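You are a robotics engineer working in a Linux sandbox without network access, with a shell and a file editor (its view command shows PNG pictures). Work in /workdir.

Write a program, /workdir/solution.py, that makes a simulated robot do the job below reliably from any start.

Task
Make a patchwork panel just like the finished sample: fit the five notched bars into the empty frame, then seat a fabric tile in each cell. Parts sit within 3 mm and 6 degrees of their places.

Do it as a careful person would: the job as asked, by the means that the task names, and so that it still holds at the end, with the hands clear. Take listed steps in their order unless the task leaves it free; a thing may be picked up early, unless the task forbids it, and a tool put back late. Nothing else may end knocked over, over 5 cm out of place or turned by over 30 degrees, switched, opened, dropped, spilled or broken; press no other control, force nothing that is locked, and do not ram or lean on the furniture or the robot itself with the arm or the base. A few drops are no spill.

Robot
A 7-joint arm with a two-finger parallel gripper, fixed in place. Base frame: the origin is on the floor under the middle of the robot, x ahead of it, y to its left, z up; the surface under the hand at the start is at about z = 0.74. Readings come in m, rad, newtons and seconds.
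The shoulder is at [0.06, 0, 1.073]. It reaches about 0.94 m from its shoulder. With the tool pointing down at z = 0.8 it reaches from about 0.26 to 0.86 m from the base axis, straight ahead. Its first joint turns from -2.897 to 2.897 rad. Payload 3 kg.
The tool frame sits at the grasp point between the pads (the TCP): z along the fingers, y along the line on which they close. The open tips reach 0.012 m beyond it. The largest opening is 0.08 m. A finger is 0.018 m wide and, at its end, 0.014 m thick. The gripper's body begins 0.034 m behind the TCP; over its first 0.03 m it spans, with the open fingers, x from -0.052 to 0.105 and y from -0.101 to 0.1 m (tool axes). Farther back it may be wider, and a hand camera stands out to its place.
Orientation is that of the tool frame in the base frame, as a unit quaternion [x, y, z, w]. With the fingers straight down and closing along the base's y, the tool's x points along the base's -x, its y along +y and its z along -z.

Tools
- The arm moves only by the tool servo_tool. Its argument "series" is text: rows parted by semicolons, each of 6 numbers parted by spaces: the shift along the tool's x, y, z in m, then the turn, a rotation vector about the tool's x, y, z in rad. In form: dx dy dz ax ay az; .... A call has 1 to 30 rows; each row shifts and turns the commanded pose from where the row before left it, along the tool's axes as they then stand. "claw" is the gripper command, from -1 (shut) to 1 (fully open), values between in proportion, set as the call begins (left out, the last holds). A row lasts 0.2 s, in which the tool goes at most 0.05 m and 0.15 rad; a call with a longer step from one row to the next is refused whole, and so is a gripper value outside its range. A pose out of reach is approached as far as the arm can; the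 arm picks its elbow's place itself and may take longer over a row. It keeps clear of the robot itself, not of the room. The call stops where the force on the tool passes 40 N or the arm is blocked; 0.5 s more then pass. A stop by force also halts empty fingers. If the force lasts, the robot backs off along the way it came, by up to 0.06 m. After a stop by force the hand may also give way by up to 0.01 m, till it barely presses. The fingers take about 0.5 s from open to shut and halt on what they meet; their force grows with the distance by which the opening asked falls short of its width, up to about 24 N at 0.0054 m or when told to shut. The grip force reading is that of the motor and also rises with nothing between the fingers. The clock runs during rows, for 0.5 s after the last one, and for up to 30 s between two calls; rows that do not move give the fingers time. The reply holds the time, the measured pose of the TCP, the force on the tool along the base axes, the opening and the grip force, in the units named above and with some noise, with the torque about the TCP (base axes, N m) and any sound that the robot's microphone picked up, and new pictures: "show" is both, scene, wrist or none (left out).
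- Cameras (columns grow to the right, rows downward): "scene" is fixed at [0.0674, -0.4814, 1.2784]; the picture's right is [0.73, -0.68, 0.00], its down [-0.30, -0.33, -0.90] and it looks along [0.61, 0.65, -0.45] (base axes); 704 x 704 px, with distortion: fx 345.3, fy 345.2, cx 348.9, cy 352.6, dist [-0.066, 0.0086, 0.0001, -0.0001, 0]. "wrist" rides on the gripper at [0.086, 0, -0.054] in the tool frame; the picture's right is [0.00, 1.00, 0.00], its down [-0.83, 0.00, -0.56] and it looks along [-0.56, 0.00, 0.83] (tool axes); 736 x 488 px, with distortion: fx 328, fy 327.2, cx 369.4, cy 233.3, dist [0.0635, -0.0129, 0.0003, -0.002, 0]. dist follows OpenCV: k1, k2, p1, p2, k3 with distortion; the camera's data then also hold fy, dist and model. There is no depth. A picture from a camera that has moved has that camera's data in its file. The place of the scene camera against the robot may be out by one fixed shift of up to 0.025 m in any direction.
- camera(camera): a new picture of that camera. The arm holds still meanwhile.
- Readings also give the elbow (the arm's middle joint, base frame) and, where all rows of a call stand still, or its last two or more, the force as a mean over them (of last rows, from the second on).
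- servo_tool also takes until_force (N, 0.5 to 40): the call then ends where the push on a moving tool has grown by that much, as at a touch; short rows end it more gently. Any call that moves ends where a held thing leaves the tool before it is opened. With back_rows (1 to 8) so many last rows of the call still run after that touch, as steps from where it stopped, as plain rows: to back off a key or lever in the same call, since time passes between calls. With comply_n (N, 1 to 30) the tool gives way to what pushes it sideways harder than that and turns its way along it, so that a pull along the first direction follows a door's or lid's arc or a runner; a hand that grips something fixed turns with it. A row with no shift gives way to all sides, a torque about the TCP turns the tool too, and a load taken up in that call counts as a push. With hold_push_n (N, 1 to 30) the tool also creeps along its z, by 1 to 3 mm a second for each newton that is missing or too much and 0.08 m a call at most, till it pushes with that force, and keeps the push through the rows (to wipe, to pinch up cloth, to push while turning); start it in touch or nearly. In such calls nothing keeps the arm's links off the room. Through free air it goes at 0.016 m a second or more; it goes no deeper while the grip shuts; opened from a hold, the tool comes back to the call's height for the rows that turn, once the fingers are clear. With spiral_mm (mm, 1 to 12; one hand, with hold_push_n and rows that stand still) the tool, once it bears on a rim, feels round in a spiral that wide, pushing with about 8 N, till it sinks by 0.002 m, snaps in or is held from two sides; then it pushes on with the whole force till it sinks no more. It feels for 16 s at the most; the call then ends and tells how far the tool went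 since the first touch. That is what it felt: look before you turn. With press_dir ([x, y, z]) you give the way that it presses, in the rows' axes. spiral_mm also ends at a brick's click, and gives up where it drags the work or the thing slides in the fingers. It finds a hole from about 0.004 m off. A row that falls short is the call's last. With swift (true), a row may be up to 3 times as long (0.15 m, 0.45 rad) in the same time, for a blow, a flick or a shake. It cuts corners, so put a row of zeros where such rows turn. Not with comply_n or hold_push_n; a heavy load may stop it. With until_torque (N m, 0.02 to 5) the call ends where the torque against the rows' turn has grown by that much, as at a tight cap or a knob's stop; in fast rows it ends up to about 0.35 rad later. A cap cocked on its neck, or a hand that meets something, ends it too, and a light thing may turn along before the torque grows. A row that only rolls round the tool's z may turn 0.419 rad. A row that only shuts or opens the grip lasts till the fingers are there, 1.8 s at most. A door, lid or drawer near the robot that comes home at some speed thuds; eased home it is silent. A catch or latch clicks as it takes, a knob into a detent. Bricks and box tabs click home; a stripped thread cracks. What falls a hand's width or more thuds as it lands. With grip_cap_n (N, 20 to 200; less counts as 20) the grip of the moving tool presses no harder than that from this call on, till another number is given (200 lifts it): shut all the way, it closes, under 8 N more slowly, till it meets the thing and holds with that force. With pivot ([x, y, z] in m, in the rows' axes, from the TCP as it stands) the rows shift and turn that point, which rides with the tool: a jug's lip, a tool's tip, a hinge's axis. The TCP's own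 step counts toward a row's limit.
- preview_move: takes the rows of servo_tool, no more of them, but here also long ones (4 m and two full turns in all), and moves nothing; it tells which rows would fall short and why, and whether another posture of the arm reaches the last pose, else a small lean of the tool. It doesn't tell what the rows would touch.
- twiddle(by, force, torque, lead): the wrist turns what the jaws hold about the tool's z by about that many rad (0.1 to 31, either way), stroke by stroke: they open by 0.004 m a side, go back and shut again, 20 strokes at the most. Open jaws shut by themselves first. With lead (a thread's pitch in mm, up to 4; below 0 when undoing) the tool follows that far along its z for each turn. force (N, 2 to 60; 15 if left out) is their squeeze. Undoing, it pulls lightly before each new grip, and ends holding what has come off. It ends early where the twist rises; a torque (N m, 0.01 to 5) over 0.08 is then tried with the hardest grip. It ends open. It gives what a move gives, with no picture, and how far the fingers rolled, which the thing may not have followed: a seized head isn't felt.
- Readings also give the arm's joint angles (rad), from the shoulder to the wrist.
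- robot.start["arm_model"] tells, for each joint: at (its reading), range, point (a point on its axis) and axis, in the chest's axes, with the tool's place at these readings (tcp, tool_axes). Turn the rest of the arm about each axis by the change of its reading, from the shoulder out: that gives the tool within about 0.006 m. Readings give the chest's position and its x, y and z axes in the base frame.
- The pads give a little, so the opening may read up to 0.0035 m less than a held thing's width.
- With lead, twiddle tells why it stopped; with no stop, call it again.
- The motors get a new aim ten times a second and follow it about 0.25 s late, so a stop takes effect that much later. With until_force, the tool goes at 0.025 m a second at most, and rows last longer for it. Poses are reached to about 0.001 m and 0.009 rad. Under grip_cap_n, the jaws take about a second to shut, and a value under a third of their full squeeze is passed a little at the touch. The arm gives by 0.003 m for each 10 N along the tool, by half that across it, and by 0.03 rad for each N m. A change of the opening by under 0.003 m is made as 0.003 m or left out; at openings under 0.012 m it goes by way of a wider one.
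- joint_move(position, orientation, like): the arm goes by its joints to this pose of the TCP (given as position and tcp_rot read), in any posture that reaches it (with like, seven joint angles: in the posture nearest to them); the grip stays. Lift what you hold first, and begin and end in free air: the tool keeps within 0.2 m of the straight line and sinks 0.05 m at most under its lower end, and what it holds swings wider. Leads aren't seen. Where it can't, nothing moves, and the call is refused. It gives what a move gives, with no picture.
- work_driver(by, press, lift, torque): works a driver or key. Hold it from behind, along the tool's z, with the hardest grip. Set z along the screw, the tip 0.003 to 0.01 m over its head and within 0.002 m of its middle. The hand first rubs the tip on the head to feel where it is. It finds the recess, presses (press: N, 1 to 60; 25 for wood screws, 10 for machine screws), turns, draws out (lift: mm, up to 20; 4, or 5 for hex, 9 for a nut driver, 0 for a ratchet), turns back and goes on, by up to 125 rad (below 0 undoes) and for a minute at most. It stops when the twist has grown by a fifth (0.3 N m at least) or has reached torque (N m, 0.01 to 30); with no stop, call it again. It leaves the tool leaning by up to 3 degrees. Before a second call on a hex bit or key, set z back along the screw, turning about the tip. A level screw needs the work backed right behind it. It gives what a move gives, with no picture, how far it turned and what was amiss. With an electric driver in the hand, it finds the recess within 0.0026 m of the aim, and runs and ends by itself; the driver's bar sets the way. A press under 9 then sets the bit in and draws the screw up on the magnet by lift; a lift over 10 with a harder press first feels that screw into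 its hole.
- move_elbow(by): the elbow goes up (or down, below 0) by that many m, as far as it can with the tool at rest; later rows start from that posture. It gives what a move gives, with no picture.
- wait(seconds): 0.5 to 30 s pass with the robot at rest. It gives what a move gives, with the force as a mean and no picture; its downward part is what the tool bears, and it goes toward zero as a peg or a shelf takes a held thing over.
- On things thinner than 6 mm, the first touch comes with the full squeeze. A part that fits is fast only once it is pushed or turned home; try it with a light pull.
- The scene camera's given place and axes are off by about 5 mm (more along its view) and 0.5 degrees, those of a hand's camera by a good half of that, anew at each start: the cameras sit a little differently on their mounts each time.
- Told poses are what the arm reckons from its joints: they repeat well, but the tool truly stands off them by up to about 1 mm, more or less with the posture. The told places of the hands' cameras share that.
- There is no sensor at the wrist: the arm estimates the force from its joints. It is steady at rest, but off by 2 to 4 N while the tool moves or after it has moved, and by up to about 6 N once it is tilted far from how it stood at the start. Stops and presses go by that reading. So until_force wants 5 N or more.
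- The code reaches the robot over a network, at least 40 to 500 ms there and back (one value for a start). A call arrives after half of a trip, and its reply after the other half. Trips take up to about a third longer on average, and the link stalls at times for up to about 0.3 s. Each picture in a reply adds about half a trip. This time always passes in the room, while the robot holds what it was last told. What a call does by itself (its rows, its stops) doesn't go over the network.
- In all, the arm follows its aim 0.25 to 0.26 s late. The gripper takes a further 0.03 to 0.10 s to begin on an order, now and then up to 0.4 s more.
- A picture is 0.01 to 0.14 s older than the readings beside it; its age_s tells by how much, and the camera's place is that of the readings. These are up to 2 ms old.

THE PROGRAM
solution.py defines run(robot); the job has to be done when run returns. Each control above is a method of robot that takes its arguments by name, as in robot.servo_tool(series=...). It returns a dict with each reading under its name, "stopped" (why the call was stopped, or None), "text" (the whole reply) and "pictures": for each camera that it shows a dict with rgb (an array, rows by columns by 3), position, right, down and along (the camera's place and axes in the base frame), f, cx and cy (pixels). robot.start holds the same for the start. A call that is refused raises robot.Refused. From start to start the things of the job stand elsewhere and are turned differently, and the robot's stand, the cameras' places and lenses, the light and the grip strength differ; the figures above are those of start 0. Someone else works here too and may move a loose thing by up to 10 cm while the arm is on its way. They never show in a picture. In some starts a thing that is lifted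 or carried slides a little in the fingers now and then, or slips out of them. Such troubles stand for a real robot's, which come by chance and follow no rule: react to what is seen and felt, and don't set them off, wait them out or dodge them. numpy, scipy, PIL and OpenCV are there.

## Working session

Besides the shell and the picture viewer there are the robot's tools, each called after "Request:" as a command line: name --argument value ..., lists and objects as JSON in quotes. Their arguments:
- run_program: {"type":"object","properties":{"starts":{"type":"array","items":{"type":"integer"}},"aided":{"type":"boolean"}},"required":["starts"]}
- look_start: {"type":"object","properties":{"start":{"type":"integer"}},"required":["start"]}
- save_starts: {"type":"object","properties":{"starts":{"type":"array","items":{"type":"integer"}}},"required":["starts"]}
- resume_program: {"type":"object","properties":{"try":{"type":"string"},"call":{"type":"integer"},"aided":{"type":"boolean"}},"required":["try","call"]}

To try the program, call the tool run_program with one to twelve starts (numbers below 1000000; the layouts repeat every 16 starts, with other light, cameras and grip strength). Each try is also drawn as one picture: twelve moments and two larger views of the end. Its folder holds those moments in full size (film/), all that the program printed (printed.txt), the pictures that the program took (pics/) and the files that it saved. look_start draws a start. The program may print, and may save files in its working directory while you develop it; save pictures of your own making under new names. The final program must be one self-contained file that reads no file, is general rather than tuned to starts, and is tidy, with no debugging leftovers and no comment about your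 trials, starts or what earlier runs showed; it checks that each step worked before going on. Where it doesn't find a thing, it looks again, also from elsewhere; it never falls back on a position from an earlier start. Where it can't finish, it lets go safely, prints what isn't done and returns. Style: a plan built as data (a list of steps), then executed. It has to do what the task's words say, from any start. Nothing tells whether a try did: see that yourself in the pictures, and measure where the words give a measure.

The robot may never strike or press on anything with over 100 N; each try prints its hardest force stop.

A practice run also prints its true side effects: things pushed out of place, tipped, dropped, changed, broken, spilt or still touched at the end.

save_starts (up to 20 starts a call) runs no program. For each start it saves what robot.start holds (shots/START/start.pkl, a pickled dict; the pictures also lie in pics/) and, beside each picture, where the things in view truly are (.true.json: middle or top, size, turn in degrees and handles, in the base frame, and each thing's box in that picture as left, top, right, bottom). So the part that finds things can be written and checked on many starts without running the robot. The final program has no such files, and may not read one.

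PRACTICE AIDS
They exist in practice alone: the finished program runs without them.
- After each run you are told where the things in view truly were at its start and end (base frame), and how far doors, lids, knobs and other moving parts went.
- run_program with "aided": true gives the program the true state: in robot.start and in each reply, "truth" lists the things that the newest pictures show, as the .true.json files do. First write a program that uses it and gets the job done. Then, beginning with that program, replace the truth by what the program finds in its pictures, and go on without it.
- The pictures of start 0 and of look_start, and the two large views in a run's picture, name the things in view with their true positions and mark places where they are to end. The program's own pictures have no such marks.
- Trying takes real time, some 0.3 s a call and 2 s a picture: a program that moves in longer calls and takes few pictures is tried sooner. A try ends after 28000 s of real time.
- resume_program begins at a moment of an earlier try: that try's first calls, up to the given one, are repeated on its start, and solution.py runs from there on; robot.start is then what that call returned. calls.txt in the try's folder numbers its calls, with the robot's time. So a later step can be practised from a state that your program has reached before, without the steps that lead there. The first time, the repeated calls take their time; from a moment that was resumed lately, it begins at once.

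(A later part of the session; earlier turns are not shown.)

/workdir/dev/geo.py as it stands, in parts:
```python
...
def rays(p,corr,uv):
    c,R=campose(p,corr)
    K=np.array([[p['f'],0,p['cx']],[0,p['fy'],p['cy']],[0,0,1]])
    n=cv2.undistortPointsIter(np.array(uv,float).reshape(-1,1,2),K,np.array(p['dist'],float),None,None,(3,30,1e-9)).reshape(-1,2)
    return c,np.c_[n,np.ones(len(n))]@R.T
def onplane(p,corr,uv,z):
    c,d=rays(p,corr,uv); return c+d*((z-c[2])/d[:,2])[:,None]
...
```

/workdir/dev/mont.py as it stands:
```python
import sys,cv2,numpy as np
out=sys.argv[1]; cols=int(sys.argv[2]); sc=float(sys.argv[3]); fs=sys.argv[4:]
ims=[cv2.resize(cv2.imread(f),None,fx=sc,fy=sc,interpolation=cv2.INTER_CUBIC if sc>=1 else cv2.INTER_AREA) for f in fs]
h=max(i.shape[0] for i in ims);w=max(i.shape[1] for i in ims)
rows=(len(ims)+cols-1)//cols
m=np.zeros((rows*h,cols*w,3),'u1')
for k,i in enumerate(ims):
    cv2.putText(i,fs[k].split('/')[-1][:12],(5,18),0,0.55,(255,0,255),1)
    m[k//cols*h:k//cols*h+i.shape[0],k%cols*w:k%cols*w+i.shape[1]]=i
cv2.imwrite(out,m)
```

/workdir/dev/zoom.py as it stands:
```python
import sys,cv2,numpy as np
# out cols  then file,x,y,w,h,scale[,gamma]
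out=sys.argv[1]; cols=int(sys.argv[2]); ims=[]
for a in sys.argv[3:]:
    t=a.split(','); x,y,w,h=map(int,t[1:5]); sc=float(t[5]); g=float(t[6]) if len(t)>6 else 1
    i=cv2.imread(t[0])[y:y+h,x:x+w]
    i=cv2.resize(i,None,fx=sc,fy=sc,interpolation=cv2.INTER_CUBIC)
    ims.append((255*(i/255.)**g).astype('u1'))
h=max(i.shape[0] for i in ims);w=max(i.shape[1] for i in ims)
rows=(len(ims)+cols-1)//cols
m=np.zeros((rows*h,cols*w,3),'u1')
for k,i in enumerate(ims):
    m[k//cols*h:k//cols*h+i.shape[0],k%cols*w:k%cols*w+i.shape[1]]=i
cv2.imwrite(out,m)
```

```bash
cd /workdir; cat runs/004*/printed.txt | tail -17; python3 - <<'E'
import pickle,numpy as np,cv2
L=pickle.load(open('runs/004_start0/log.pkl','rb'))
import os; os.makedirs('/tmp/r4',exist_ok=True)
for i,r in enumerate(L):
    for c,p in r['pictures'].items(): cv2.imwrite(f'/tmp/r4/{i:02d}{c[0]}.png',p['rgb'][...,::-1])
E
cd /tmp/r4; python3 /workdir/dev/zoom.py /tmp/a.png 3 02s.png,250,0,300,300,1.7 03s.png,250,0,300,300,1.7 04s.png,250,0,300,300,1.7 05s.png,250,0,300,300,1.7 06s.png,250,0,300,300,1.7 07s.png,250,50,300,300,1.7; python3 /workdir/dev/mont.py /tmp/b.png 2 1 09w.png 10w.png 12w.png 13w.png 17w.png 18w.png 22w.png 27w.png
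```

```text
14 [0.5, 0.2, 0.9] 0 0 -> [0.5001, 0.2001, 0.8993] None [2.093, -1.436, -1.527, 2.334, -1.447, 1.506, 1.286] [-0.8, 1.4, 0.1] 0.08 0.0 39.8
15 [0.43, 0.406, 0.83] 0 0 -> [0.4299, 0.406, 0.8292] None [2.69, -1.429, -1.712, 2.105, -1.522, 1.379, 1.642] [1.2, 0.9, 0.5] 0.08 0.3 41.9
16 [0.43, 0.406, 0.785] 0 -15 -> [0.4292, 0.4059, 0.7851] None [2.735, -1.37, -1.836, 2.182, -1.813, 1.295, 1.819] [-2.0, 2.4, 1.1] 0.08 0.0 43.3
17 [0.43, 0.406, 0.79] 0 -25 -> [0.4305, 0.4064, 0.7908] None [2.745, -1.347, -1.841, 2.244, -1.997, 1.353, 1.941] [0.3, 0.5, 0.0] 0.08 0.0 44.8
18 [0.43, 0.406, 0.8] 45 -20 -> [0.4307, 0.4058, 0.7999] None [2.608, -1.347, -1.866, 2.264, -1.906, 1.014, 1.058] [0.4, 3.7, -0.9] 0.08 0.0 47.1
19 [0.43, 0.406, 0.79] 0 0 -> [0.4292, 0.4059, 0.7896] None [2.719, -1.41, -1.812, 2.089, -1.55, 1.283, 1.651] [-0.6, 0.5, 3.3] 0.08 0.0 49.6
20 [0.43, 0.406, 0.769] 0 0 -> [0.4302, 0.406, 0.7687] None [2.735, -1.429, -1.852, 2.07, -1.58, 1.255, 1.642] [1.3, 1.2, 2.7] 0.08 0.1 50.9
21 [0.43, 0.406, 0.769] 0 0 -> [0.4303, 0.4059, 0.7687] None [2.735, -1.428, -1.852, 2.07, -1.58, 1.255, 1.642] [1.2, 1.1, 3.0] 0.0471 23.4 52.7
22 [0.43, 0.406, 0.8] 0 0 -> [0.43, 0.4061, 0.8003] None [2.716, -1.391, -1.798, 2.093, -1.525, 1.286, 1.646] [-0.7, -0.2, 0.4] 0.0471 24.3 54.0
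23 [0.43, 0.406, 0.77] 0 0 -> [0.4296, 0.4055, 0.7698] None [2.738, -1.431, -1.847, 2.068, -1.58, 1.276, 1.644] [1.5, 1.5, 0.2] 0.0471 24.4 55.3
24 [0.43, 0.406, 0.77] 0 0 -> [0.4302, 0.4065, 0.7703] None [2.73, -1.436, -1.847, 2.073, -1.585, 1.26, 1.648] [2.0, 0.8, 1.2] 0.08 0.2 56.6
25 [0.43, 0.406, 0.757] 0 0 -> [0.4298, 0.4059, 0.7574] None [2.742, -1.445, -1.871, 2.061, -1.6, 1.25, 1.649] [0.8, 1.3, 2.3] 0.08 0.0 57.9
26 [0.43, 0.406, 0.757] 0 0 -> [0.43, 0.4058, 0.7573] None [2.742, -1.445, -1.871, 2.061, -1.6, 1.25, 1.649] [1.0, 1.3, 2.2] 0.0474 24.1 59.8
27 [0.43, 0.406, 0.8] 0 0 -> [0.43, 0.4057, 0.7999] None [2.716, -1.395, -1.796, 2.093, -1.527, 1.292, 1.642] [0.3, 0.4, 1.7] 0.0474 24.1 61.0
28 [0.43, 0.406, 0.758] 0 0 -> [0.4299, 0.4059, 0.7577] None [2.738, -1.449, -1.869, 2.061, -1.597, 1.246, 1.635] [0.4, 0.3, -0.2] 0.0474 23.8 62.4
29 [0.43, 0.406, 0.758] 0 0 -> [0.4307, 0.4069, 0.758] None [2.745, -1.445, -1.869, 2.058, -1.599, 1.251, 1.648] [1.2, -1.4, 0.7] 0.08 0.1 63.6
30 [0.43, 0.406, 0.85] 0 0 -> [0.4299, 0.4054, 0.8507] None [2.686, -1.356, -1.696, 2.112, -1.449, 1.356, 1.632] [2.9, 0.7, 0.0] 0.08 0.1 65.3
```

View /tmp/a.png

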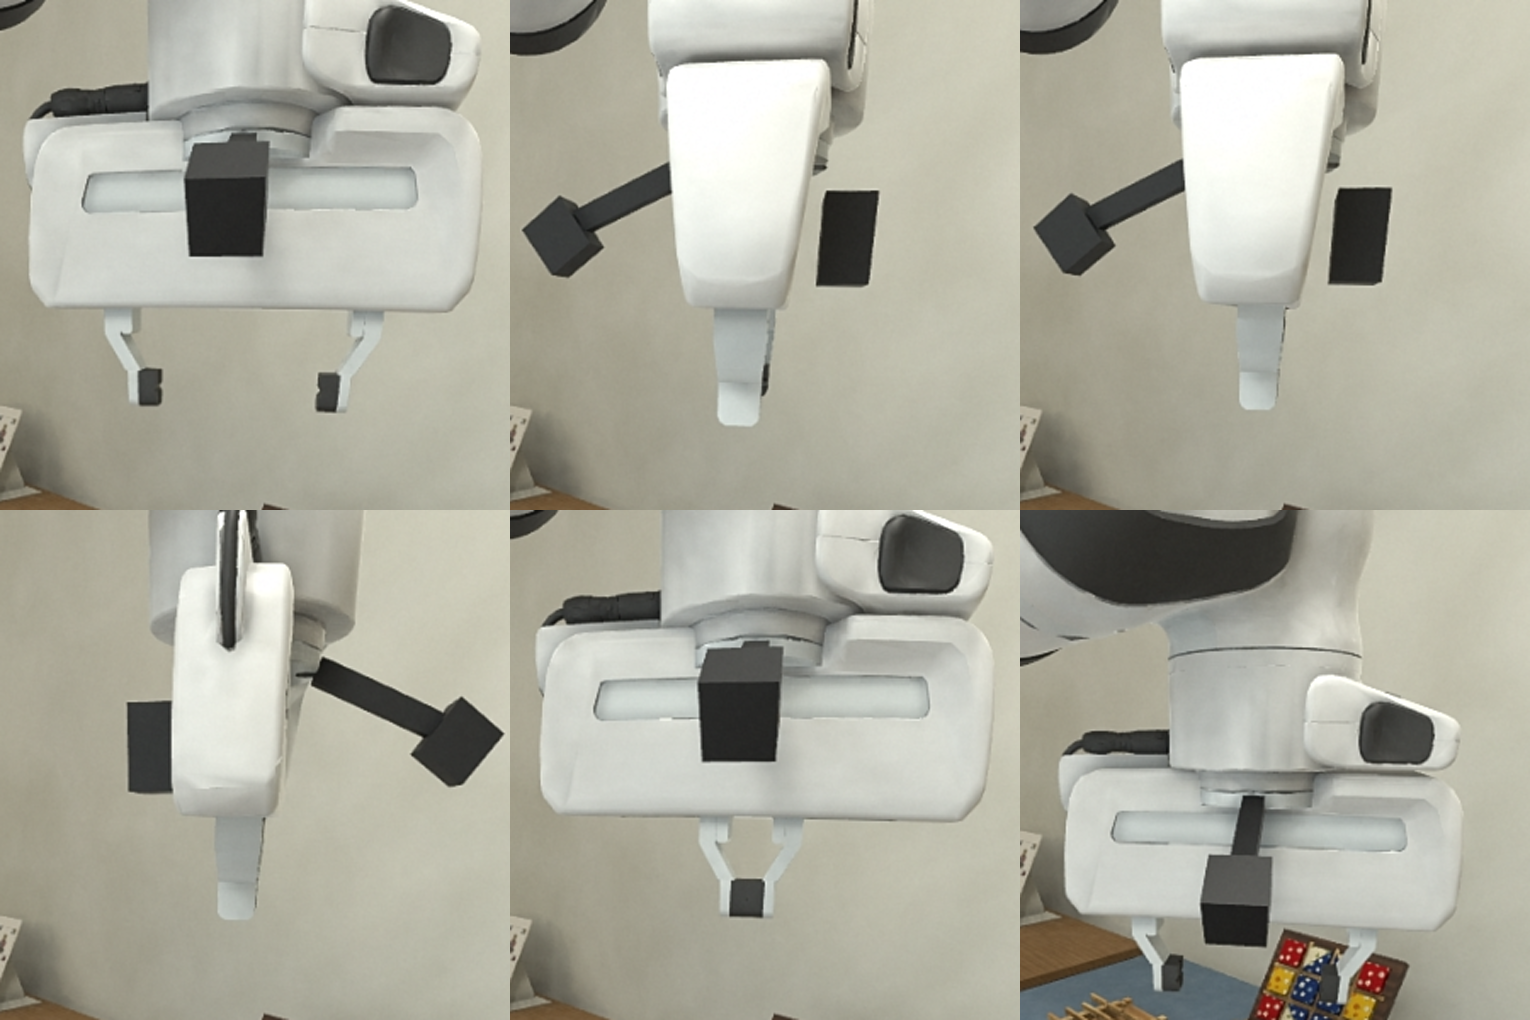

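View /tmp/b.png

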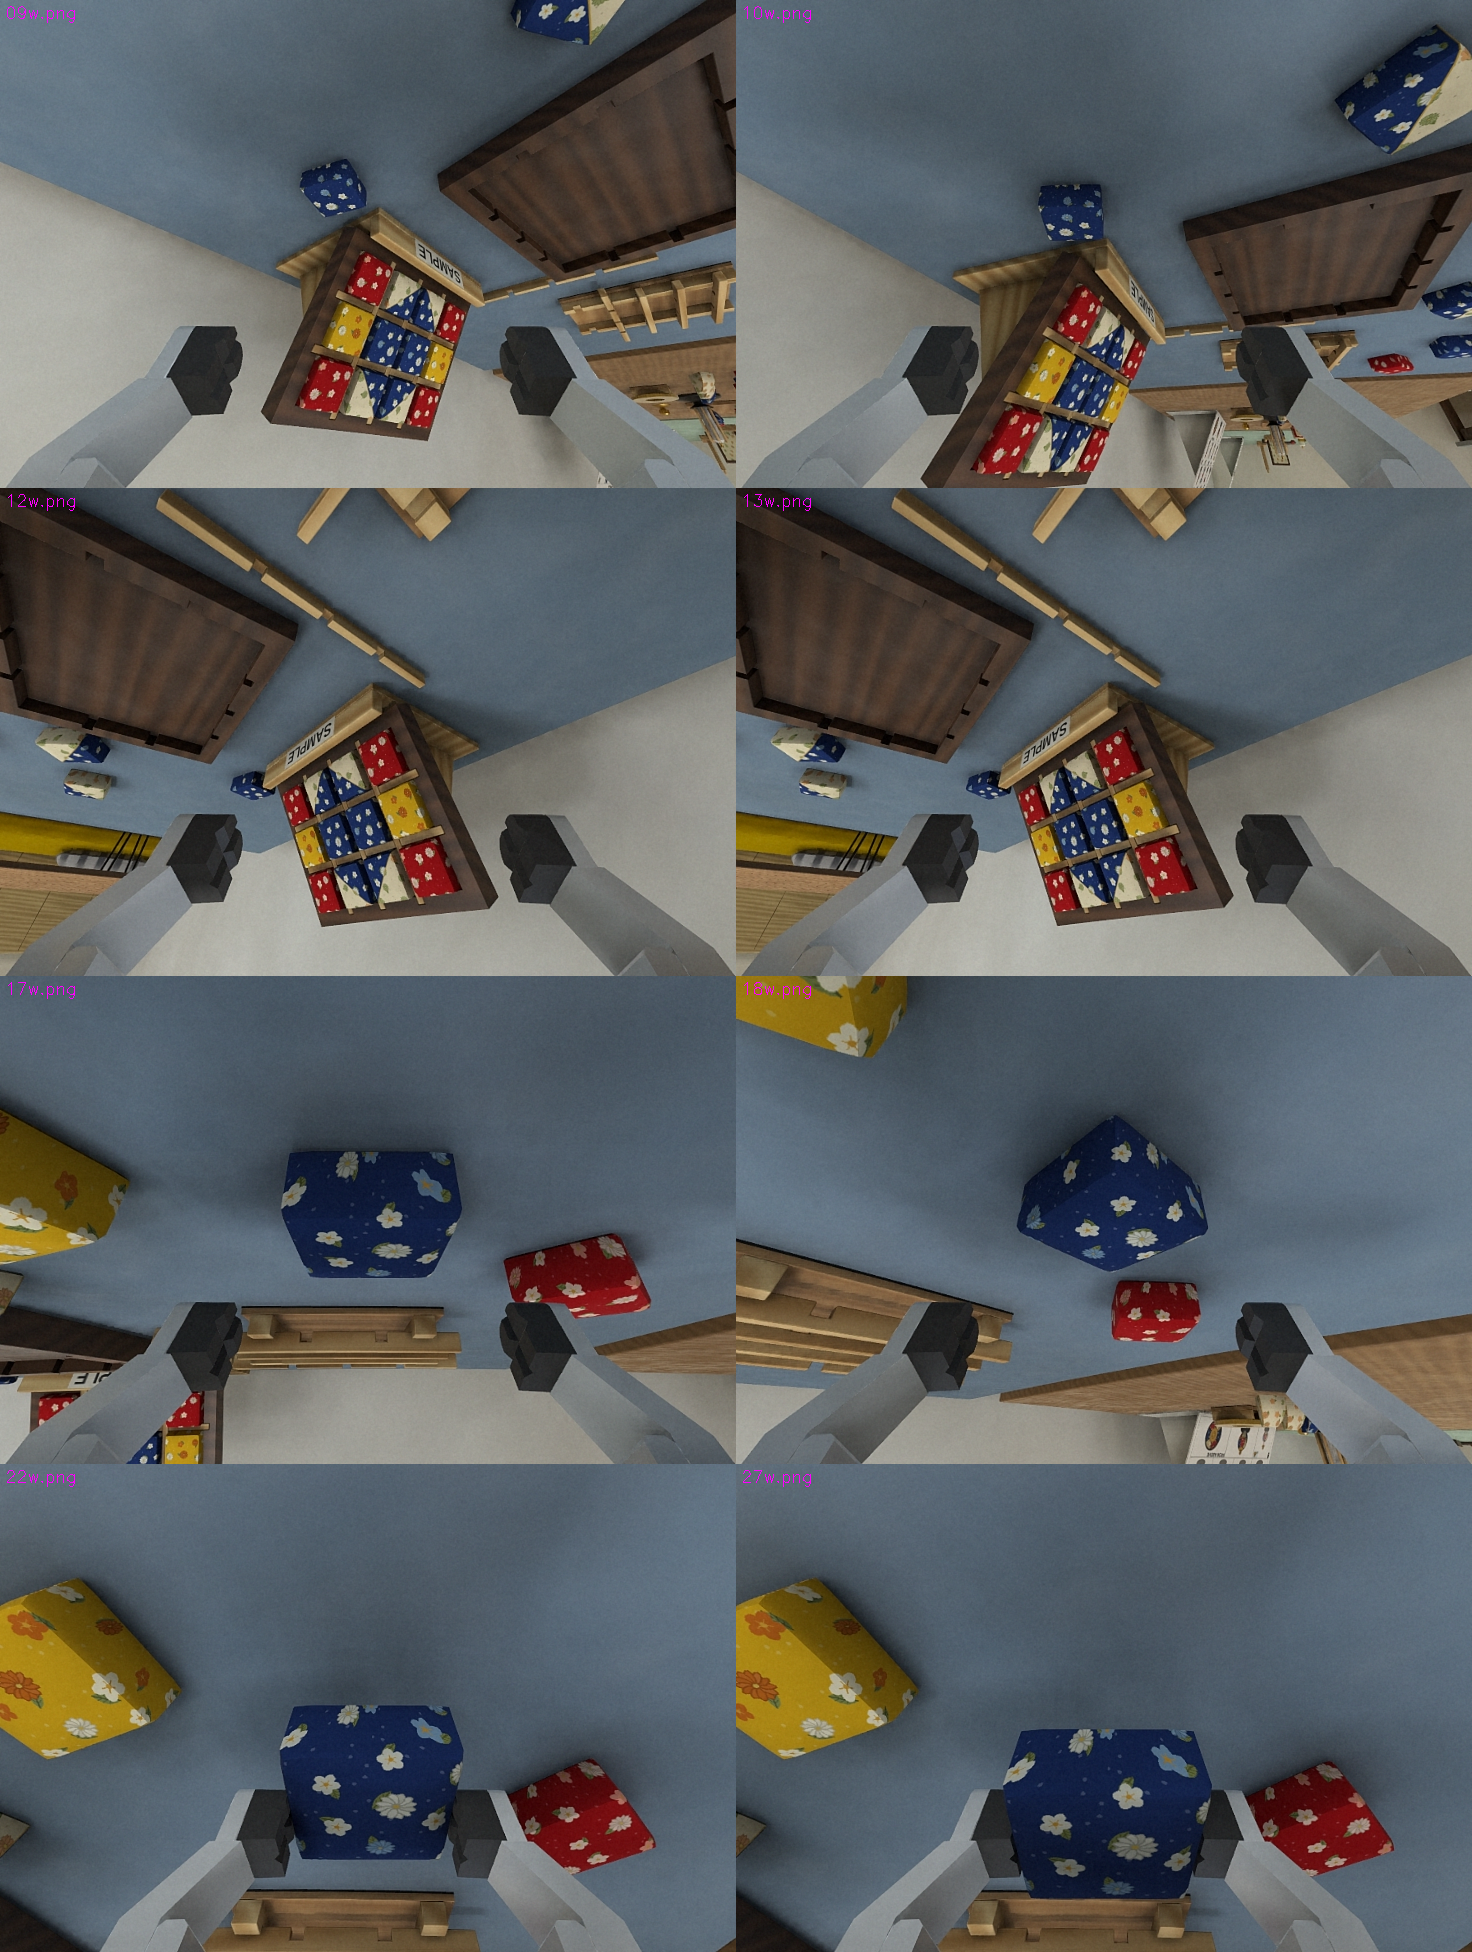

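```bash
cd /workdir; cat runs/004*/printed.txt | head -13; python3 - <<'E'
import pickle
L=pickle.load(open('runs/004_start0/log.pkl','rb'))
print(L[13]['text'])
E
cd /tmp/r4; python3 /workdir/dev/zoom.py /tmp/a.png 2 10w.png,170,200,300,288,2.5,0.8 12w.png,240,170,300,288,2.5,0.8 17w.png,260,160,220,160,3.4,0.7 18w.png,260,130,220,180,3.4,0.7
```

```text
1 [0.45, 0.0, 1.15] 0 0 -> [0.4499, -0.0, 1.1496] None [0.618, -0.618, -0.503, 2.382, -0.291, 1.33, 0.267] [-1.3, 0.3, 1.4] 0.08 0.1 3.2
2 [0.32, -0.29, 1.24] 37 0 -> [0.3197, -0.2897, 1.2396] None [0.525, -0.993, -0.794, 2.098, -0.663, 1.806, -0.806] [1.2, 1.9, 1.3] 0.08 0.0 5.8
3 [0.32, -0.29, 1.24] -53 0 -> [0.3201, -0.2894, 1.2394] None [0.141, -0.738, -0.663, 2.133, -0.424, 1.625, 0.518] [0.0, -0.4, -0.2] 0.08 0.2 9.3
4 [0.32, -0.29, 1.24] -53 0 -> [0.3204, -0.2907, 1.2404] None [0.141, -0.733, -0.663, 2.128, -0.428, 1.627, 0.515] [1.3, 0.6, 0.4] 0.0 17.0 11.1
5 [0.32, -0.29, 1.24] 127 0 -> [0.3203, -0.2902, 1.2404] None [0.85, -1.285, -0.78, 2.053, -0.871, 2.058, -2.145] [2.1, 1.8, -1.0] 0.0 16.3 16.8
6 [0.32, -0.29, 1.24] 37 0 -> [0.32, -0.2901, 1.2404] None [0.529, -0.986, -0.796, 2.091, -0.661, 1.815, -0.813] [0.2, 1.4, -0.1] 0.0 16.6 20.3
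7 [0.32, -0.29, 1.15] 37 0 -> [0.3204, -0.2899, 1.1499] None [0.476, -1.08, -0.895, 2.328, -0.761, 1.639, -0.773] [0.8, -0.7, 1.7] 0.08 0.1 22.0
8 [0.5, 0.0, 0.95] 0 0 -> [0.5002, 0.0005, 0.9513] None [1.105, -0.288, -1.126, 2.552, -0.38, 0.756, 0.276] [-0.8, 0.3, -0.7] 0.08 0.2 24.9
9 [0.75, -0.2, 0.95] 50 -20 -> [0.7492, -0.2017, 0.9487] None [1.983, -0.948, -2.065, 1.574, -0.592, 0.935, -0.908] [-1.0, 1.3, 0.2] 0.08 0.1 27.5
10 [0.8, -0.22, 0.9] 70 -20 -> [0.7997, -0.2192, 0.9003] None [2.231, -1.218, -2.107, 1.073, -0.628, 1.216, -1.342] [-0.5, 1.2, 0.8] 0.08 0.1 29.2
11 [0.7, 0.0, 1.0] 0 -20 -> [0.7001, -0.0002, 0.9986] None [2.222, -0.372, -2.196, 2.075, -0.564, 0.546, 0.38] [0.3, 1.2, 1.9] 0.08 0.0 32.1
12 [0.75, 0.3, 0.95] -50 -20 -> [0.7484, 0.2931, 0.9505] None [2.855, -1.4, -1.581, 1.3, -1.738, 1.707, 1.84] [1.0, 0.2, -0.2] 0.08 0.1 35.4
13 [0.78, 0.32, 0.9] -60 -20 -> [0.7485, 0.2934, 0.9508] None [2.855, -1.398, -1.583, 1.3, -1.738, 1.707, 1.838] [0.9, 0.3, -0.1] 0.08 0.1 37.3
clock: 37.3
position: [0.7485, 0.2934, 0.9508]
tcp_rot: [0.406, 0.897, -0.073, 0.157]
force: [0.9, 0.3, -0.1]
torque: [-0.19, 0.15, -0.05]
gripper_width: 0.08
gripper_force: 0.1
joint angles: [2.855, -1.398, -1.583, 1.3, -1.738, 1.707, 1.838]
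elbow: [0.3817, -0.0091, 1.1261]
out of reach, approached as far as the arm can: row 1 (row 1: joint 1 at its end (1 is at the shoulder); short by 0.033 m and 0.105 rad)
joints allow a turn about the tool's z of: [0.175, -5.411]
chest position: [-0.0001, 0.0, 1.0729]
chest axes: [[1.0, 0.0, 0.0], [0.0, 1.0, 0.0], [0.0, 0.0, 1.0]]
```

View /tmp/a.png

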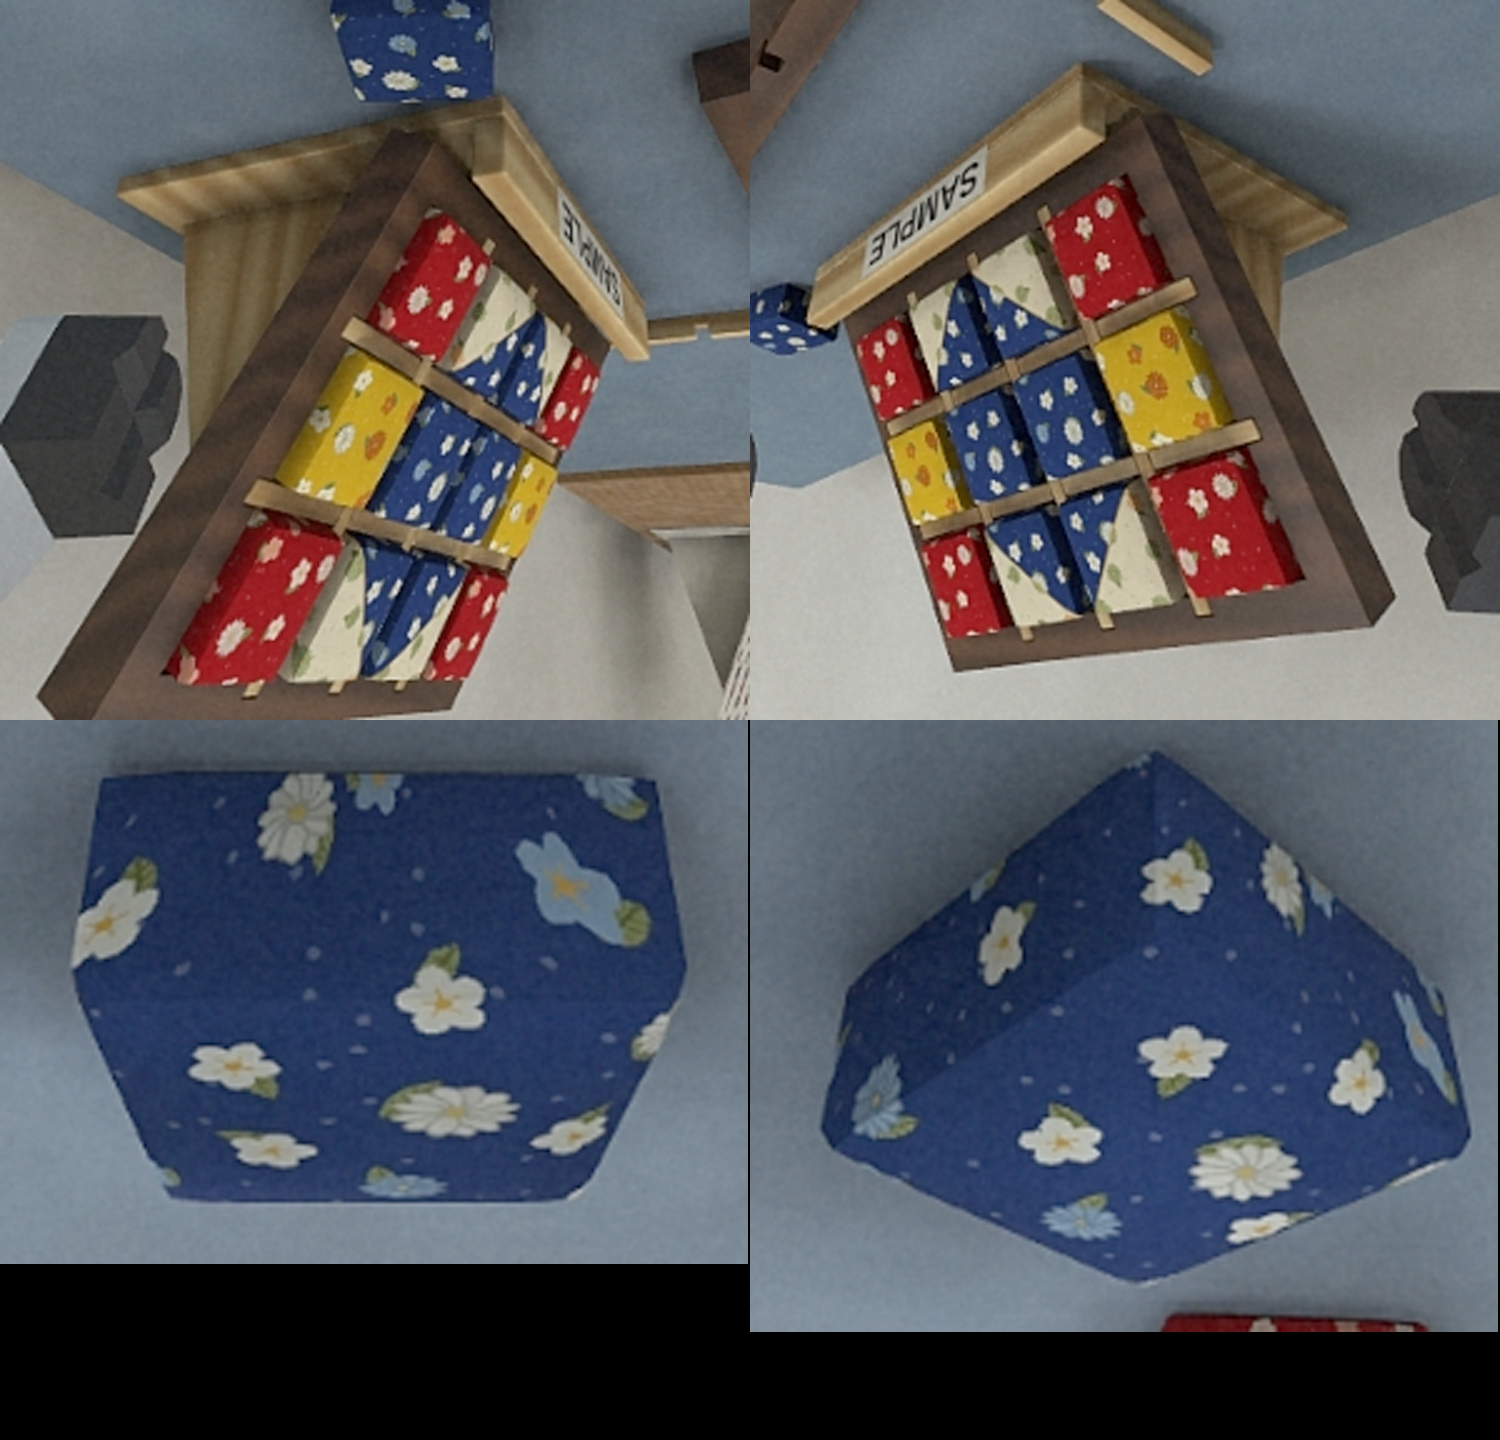

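```bash
cd /workdir; cat > dev/meas2.py <<'E'
import sys; sys.path.insert(0,'dev')
from geo import *
np.set_printoptions(precision=4,suppress=True)
c0=np.load('/tmp/corr0.npy')
L=pickle.load(open('runs/004_start0/log.pkl','rb')); M=pickle.load(open('runs/002_start0/log.pkl','rb'))
W=lambda L,i:L[i]['pictures']['wrist']
def tri(*obs):
    A=0;b=0;rr=[]
    for p,uv in obs:
        c,d=rays(p,c0,[uv]); d=d[0]/np.linalg.norm(d[0]); P=np.eye(3)-np.outer(d,d); A=A+P;b=b+P@c;rr.append((P,c))
    X=np.linalg.solve(A,b); return X,max(np.linalg.norm(P@(X-c)) for P,c in rr).round(4)
z10=lambda x,y:(170+x/2.5,200+y/2.5); z12=lambda x,y:(240+(x-750)/2.5,170+y/2.5)
a,b,f,g=W(L,10),W(L,12),W(M,9),W(M,8)
print('base -y back bottom',onplane(a,c0,[z10(121,179)],.74),'top',onplane(a,c0,[z10(118,193)],.748))
print('base -y front bottom',onplane(a,c0,[z10(503,96)],.74))
print('base +y back bottom',onplane(b,c0,[z12(1343,212)],.74),'front',onplane(b,c0,[z12(1083,62)],.74))
print('ledge top front -y',tri((a,z10(493,172)),(f,(220,175))))
print('ledge top front +y',tri((b,z12(1083,128)),(f,(539,172))))
print('panel top front -y',tri((f,(233,408)),(W(L,9),(272,425)),(b,z12(955,671))))
print('panel top front +y',tri((f,(531,405)),(W(L,9),(428,441)),(b,z12(1372,626))))
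print('panel top back -y',tri((a,z10(38,695)),(W(L,9),(261,411))))
print('panel bottom front -y',tri((a,z10(432,148)),(W(L,9),(359,229))))
print('side support back',onplane(a,c0,[z10(184,226)],.748), onplane(b,c0,[z12(1284,258)],.748))
for nm,uv,uv2 in (('red tl',(276,228),(1030-736,279)),('red tr',(483,226),(1198-736,278)),('red bl',(277,364),(1030-736,387)),('red br',(483,362),(1198-736,387))):
    print(nm,tri((f,uv),(g,uv2)))
# table edge, wall
print('table far edge',onplane(f,c0,[(20,249),(700,246)],.74))
# rack
r1,r2,r3=W(M,1),W(M,2),W(M,4)
print('rack base corners',onplane(r1,c0,[(243,150),(523,160)],.745),onplane(r2,c0,[(872-736,16),(1386-736,41)],.745))
for nm,o in dict(post_near_out=((r1,(251,165)),(r2,(886-736,42))),post_near_in=((r1,(279,166)),(r2,(944-736,46))),post_r_out=((r1,(517,174)),(r2,(1376-736,66))),post_r_in=((r1,(487,173)),(r2,(1318-736,63))),far_l=((r1,(287,391)),(r2,(990-736,415))),far_r=((r1,(452,395)),(r2,(1219-736,418))),baseL=((r1,(243,150)),(r2,(872-736,16))),baseR=((r1,(523,160)),(r2,(1386-736,41))),barend=((r1,(204,199)),(r2,(789-736,88)))).items(): print(nm,tri(*o))
# tile
z17=lambda x,y:(260+x/3.4,160+(y-720)/3.4)
t=W(L,17)
print('tile bottom',onplane(t,c0,[z17(103,778),z17(656,781)],.74))
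c,d=rays(t,c0,[z17(72,967),z17(686,968),z17(380,1001),z17(380,1201)]); x0=onplane(t,c0,[z17(380,771)],.74)[0,0]
print('shoulder',c+d[:2]*((x0-c[0])/d[:2,0])[:,None]); print('top near/far',onplane(t,c0,[z17(380,1001),z17(380,1201)],.765),x0)
E
python3 dev/meas2.py
```

```text
base -y back bottom [[ 1.039  -0.0581  0.74  ]] top [[ 1.037  -0.0593  0.748 ]]
base -y front bottom [[ 0.8559 -0.0609  0.74  ]]
base +y back bottom [[1.037  0.1782 0.74  ]] front [[0.855  0.1747 0.74  ]]
ledge top front -y (array([ 0.8588, -0.0636,  0.7744]), np.float64(0.0003))
ledge top front +y (array([0.8538, 0.1759, 0.7758]), np.float64(0.0003))
panel top front -y (array([ 0.9792, -0.0673,  0.9348]), np.float64(0.0017))
panel top front +y (array([0.9744, 0.1883, 0.9336]), np.float64(0.0019))
panel top back -y (array([ 0.9978, -0.068 ,  0.9224]), np.float64(0.0001))
panel bottom front -y (array([ 0.8842, -0.0623,  0.7577]), np.float64(0.0008))
side support back [[ 1.0316 -0.0212  0.748 ]] [[1.0426 0.1344 0.748 ]]
red tl (array([ 0.8895, -0.0265,  0.8039]), np.float64(0.0003))
red tr (array([0.8902, 0.1422, 0.8018]), np.float64(0.0001))
red bl (array([ 0.9616, -0.0308,  0.9003]), np.float64(0.0003))
red br (array([0.9563, 0.147 , 0.8996]), np.float64(0.0003))
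table far edge [[ 1.0777 -0.4183  0.74  ]
 [ 1.0718  0.4946  0.74  ]]
rack base corners [[0.5796 0.3127 0.745 ]
 [0.5845 0.4601 0.745 ]] [[0.5812 0.3106 0.745 ]
 [0.5874 0.464  0.745 ]]
post_near_out (array([0.5867, 0.3157, 0.7494]), np.float64(0.0011))
post_near_in (array([0.588 , 0.3299, 0.746 ]), np.float64(0.0003))
post_r_out (array([0.5921, 0.4589, 0.7495]), np.float64(0.0021))
post_r_in (array([0.5917, 0.4433, 0.7475]), np.float64(0.0015))
far_l (array([0.768 , 0.3146, 0.7663]), np.float64(0.0))
far_r (array([0.7816, 0.4472, 0.7609]), np.float64(0.0001))
baseL (array([0.5808, 0.3111, 0.7437]), np.float64(0.0011))
baseR (array([0.5863, 0.4624, 0.7443]), np.float64(0.0021))
barend (array([0.5962, 0.2976, 0.7689]), np.float64(0.0004))
tile bottom [[0.4076 0.3825 0.74  ]
 [0.408  0.4305 0.74  ]]
shoulder [[0.4066 0.3827 0.7597]
 [0.4066 0.4299 0.7597]]
top near/far [[0.4024 0.4063 0.765 ]
 [0.4459 0.4066 0.765 ]] 0.40660272731368274
```

```bash
cd /workdir; df -h . /tmp | cat; mkdir -p src; cat > dev/base1.py <<'E'
import numpy as np, pickle
from scipy.spatial.transform import Rotation as Rot
def tool_rotation(yaw, lean=0.0, roll=0.0):
    return Rot.from_euler('z', yaw).as_matrix() @ np.diag([-1.,1,-1]) @ Rot.from_euler('YX', [lean,roll]).as_matrix()
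class Arm:
    def __init__(s, robot):
        s.r=robot; s.last=robot.start; s.log=[]
        s.cmd=np.r_[s.last['position'],0,0,0]
    def go(s,t,**k):
        t=np.array(t,float); d=t-s.cmd
        n=int(max(1,np.ceil(np.linalg.norm(d[:3])/0.045),np.ceil(np.linalg.norm(d[3:])/0.13)))
        W=[s.cmd+d*i/n for i in range(n+1)]
        rows=[]
        for a,b in zip(W,W[1:]):
            Ra,Rb=tool_rotation(*a[3:]),tool_rotation(*b[3:])
            rows.append(list(Ra.T@(b[:3]-a[:3]))+list(Rot.from_matrix(Ra.T@Rb).as_rotvec()))
        rows.append([0]*6)
        while len(rows)>30:
            s.call(rows[:25]); rows=rows[25:]
        s.cmd=t
        return s.call(rows,**k)
    def call(s,rows,**k):
        s.last=s.r.servo_tool(series='; '.join(' '.join('%.6f'%v for v in r) for r in rows),**k)
        s.log.append(s.last)
        return s.last
    def save(s):
        pickle.dump([s.r.start]+s.log,open('log.pkl','wb'))
E
cat dev/base1.py > solution.py; cat >> solution.py <<'E'
def run(robot):
    a=Arm(robot)
    def v(r,b,z,yaw,lean,show='wrist'):
        b=np.radians(b)
        t=[0.06+r*np.cos(b),r*np.sin(b),z,b+np.radians(yaw),np.radians(lean),0]
        q=a.go(t,show=show)
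        e=Rot.from_matrix(Rot.from_quat(q['tcp_rot']).as_matrix()@tool_rotation(*t[3:]).T).as_rotvec()
        print(np.round((np.array(q['position'])-t[:3])*1000,1),np.round(e*1000),q['stopped'],q['joint angles'],q['clock'])
    v(0.55,5,1.06,0,-22)
    for b in (-42,2,46): v(0.47,b,1.0,0,27)
    v(0.6,38,1.0,90,15,'none')
    for b in (38,14,-10,-34): v(0.66,b,1.0,180,30)
    a.last=robot.move_elbow(by=0.3); print(a.last['text'])
    a.save()
E
```

```text
Filesystem      Size  Used Avail Use% Mounted on
/dev/vda        252G  1.6G   80G   2% /
/dev/vda        252G  1.6G   80G   2% /
```

Request:
run_program --starts '[1]' --aided true

```text
start 1: the program ran to its end; ended at 27 s after 10 calls; force stops 0; side effects: none; picture: runs/005_start1/film.png
truly, at the start (base frame, m): empty panel frame middle [0.634, 0.037, 0.752], turned -92.0 degrees; long lattice bar middle [0.795, 0.339, 0.751], turned -149.0 degrees; long lattice bar middle [0.675, 0.32, 0.762], turned -90.0 degrees; short lattice bar middle [0.635, 0.319, 0.762], turned -90.0 degrees; short lattice bar middle [0.595, 0.319, 0.762], turned -90.0 degrees; short lattice bar middle [0.555, 0.319, 0.762], turned -90.0 degrees; red fabric tile middle [0.494, -0.374, 0.752], turned 96.0 degrees; two-colour fabric tile middle [0.701, -0.305, 0.752], turned 151.0 degrees; two-colour fabric tile middle [0.571, -0.258, 0.752], turned -146.0 degrees; red fabric tile middle [0.901, -0.164, 0.752], turned -8.0 degrees; yellow fabric tile middle [0.591, 0.45, 0.752], turned 97.0 degrees; blue fabric tile middle [0.474, -0.14, 0.752], turned 139.0 degrees; blue fabric tile middle [0.379, 0.241, 0.752], turned 96.0 degrees; yellow fabric tile middle [0.3, -0.135, 0.752], turned 95.0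 degrees; red fabric tile middle [0.788, -0.108, 0.752], turned -13.0 degrees; two-colour fabric tile middle [0.723, -0.208, 0.752], turned 111.0 degrees
truly, at the end (base frame, m): empty panel frame middle [0.634, 0.037, 0.752], turned -92.0 degrees; long lattice bar middle [0.795, 0.339, 0.751], turned -149.0 degrees; long lattice bar middle [0.675, 0.32, 0.762], turned -90.0 degrees; short lattice bar middle [0.635, 0.319, 0.762], turned -90.0 degrees; short lattice bar middle [0.595, 0.319, 0.762], turned -90.0 degrees; short lattice bar middle [0.555, 0.319, 0.762], turned -90.0 degrees; red fabric tile middle [0.494, -0.374, 0.752], turned 96.0 degrees; two-colour fabric tile middle [0.701, -0.305, 0.752], turned 151.0 degrees; two-colour fabric tile middle [0.571, -0.258, 0.752], turned -146.0 degrees; red fabric tile middle [0.901, -0.164, 0.752], turned -8.0 degrees; yellow fabric tile middle [0.591, 0.45, 0.752], turned 97.0 degrees; blue fabric tile middle [0.474, -0.14, 0.752], turned 139.0 degrees; blue fabric tile middle [0.379, 0.241, 0.752], turned 96.0 degrees; yellow fabric tile middle [0.3, -0.135, 0.752], turned 95.0 degrees; red fabric tile middle [0.788, -0.108, 0.752], turned -13.0 degrees; two-colour fabric tile middle [0.723, -0.208, 0.752], turned 111.0 degrees
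[ 0.2  0.5 -0.6] [1. 1. 1.] None [0.272, -0.131, -0.185, 2.382, -0.045, 0.508, 0.033] 2.4
[-0.7  0.1  0.2] [ 2. -3. -2.] None [-0.178, 0.154, -0.576, 2.047, 0.072, 1.438, -0.063] 5.4
[-0.1  0.9  0.1] [-2.  3. -1.] None [0.206, 0.134, -0.176, 2.044, 0.019, 1.44, -0.014] 8.1
[ 1.  -0.6  0.3] [ 1.  2. -5.] None [0.583, 0.136, 0.223, 2.044, -0.023, 1.438, 0.021] 11.4
[0.1 0.  0.4] [-2.  4. -3.] None [0.553, 0.244, 0.187, 1.943, -0.363, 1.012, -1.295] 15.5
[ 0.6  0.2 -0.1] [ 2. -0. -0.] None [0.195, 0.281, 0.45, 2.126, -0.367, 0.25, -2.873] 19.0
[ 0.1 -0.3 -0.1] [-0.  2. -4.] None [-0.056, 0.26, 0.288, 2.135, -0.232, 0.239, -2.967] 21.4
[-0.2 -0.2 -0.6] [3. 4. 3.] None [-0.365, 0.253, 0.183, 2.138, -0.131, 0.236, -3.049] 23.7
[-0.2 -0.3 -0.9] [6. 2. 3.] None [-0.602, 0.25, 0.009, 2.14, 0.007, 0.234, -3.15] 26.1
clock: 27.1
position: [0.6071, -0.3689, 0.9991]
tcp_rot: [0.924, -0.282, 0.246, 0.074]
force: [1.2, 0.9, -0.2]
torque: [-0.13, 0.25, -0.07]
gripper_width: 0.0801
gripper_force: 0.0
joint angles: [-0.6, 0.25, 0.007, 2.14, 0.005, 0.234, -3.149]
elbow: [0.1911, -0.089, 1.359]
out of reach, approached as far as the arm can: row 1
chest position: [-0.0001, -0.0, 1.073]
chest axes: [[1.0, 0.0, 0.0], [0.0, 1.0, 0.0], [0.0, 0.0, 1.0]]
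```

```bash
cd /workdir; cd runs/005*/pics; python3 /workdir/dev/mont.py /tmp/a.png 3 0.75 $(ls *wrist.png | tail -8)
```

```text
(no output)
```

View /tmp/a.png

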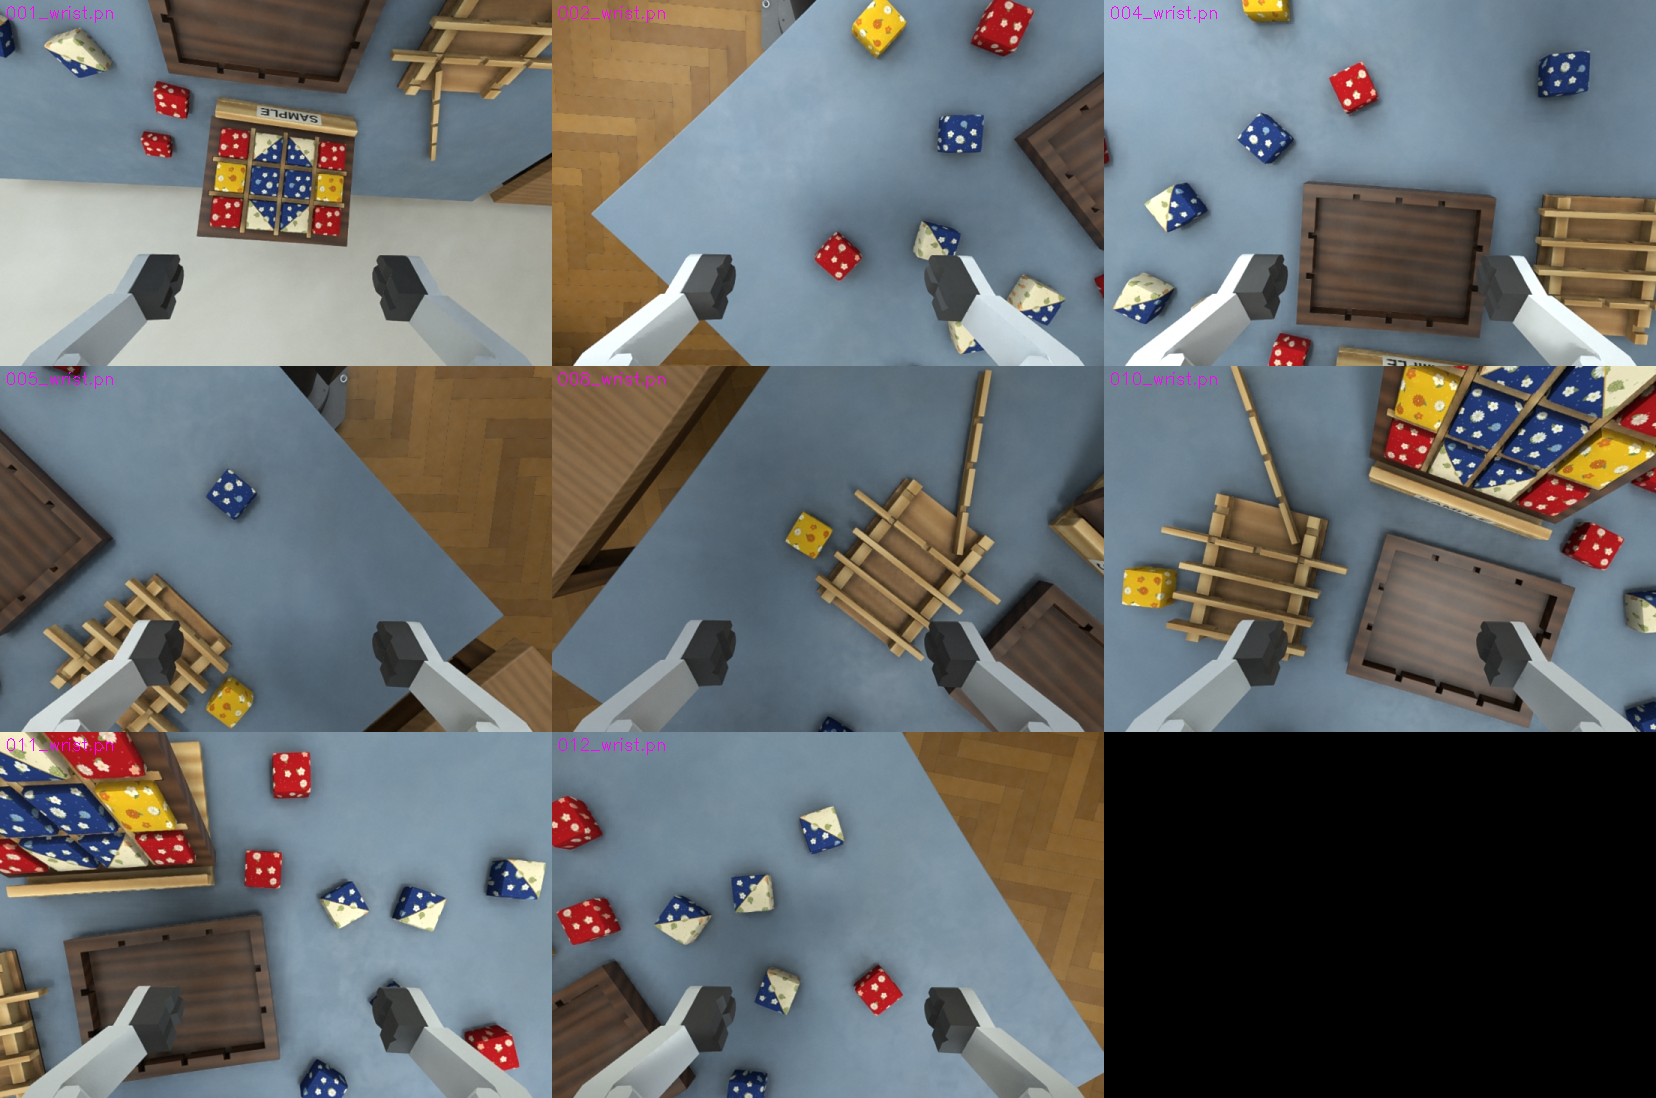

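```bash
cd /workdir
cat dev/base1.py > solution.py; cat >> solution.py <<'E'
def run(robot):
    a=Arm(robot)
    def v(r,b,z,yaw,lean,show='wrist'):
        b=np.radians(b)
        t=[0.06+r*np.cos(b),r*np.sin(b),z,b+np.radians(yaw),np.radians(lean),0]
        q=a.go(t,show=show)
        if q['stopped']: print(q['stopped'])
    v(0.55,5,1.07,0,-22)
    for b in (-34,2,38): v(0.47,b,1.01,0,26)
    v(0.6,38,1.02,90,15,'none')
    for b in (38,14,-10,-32): v(0.67,b,1.01,180,30)
    a.save()
E
```

```text
(no output)
```

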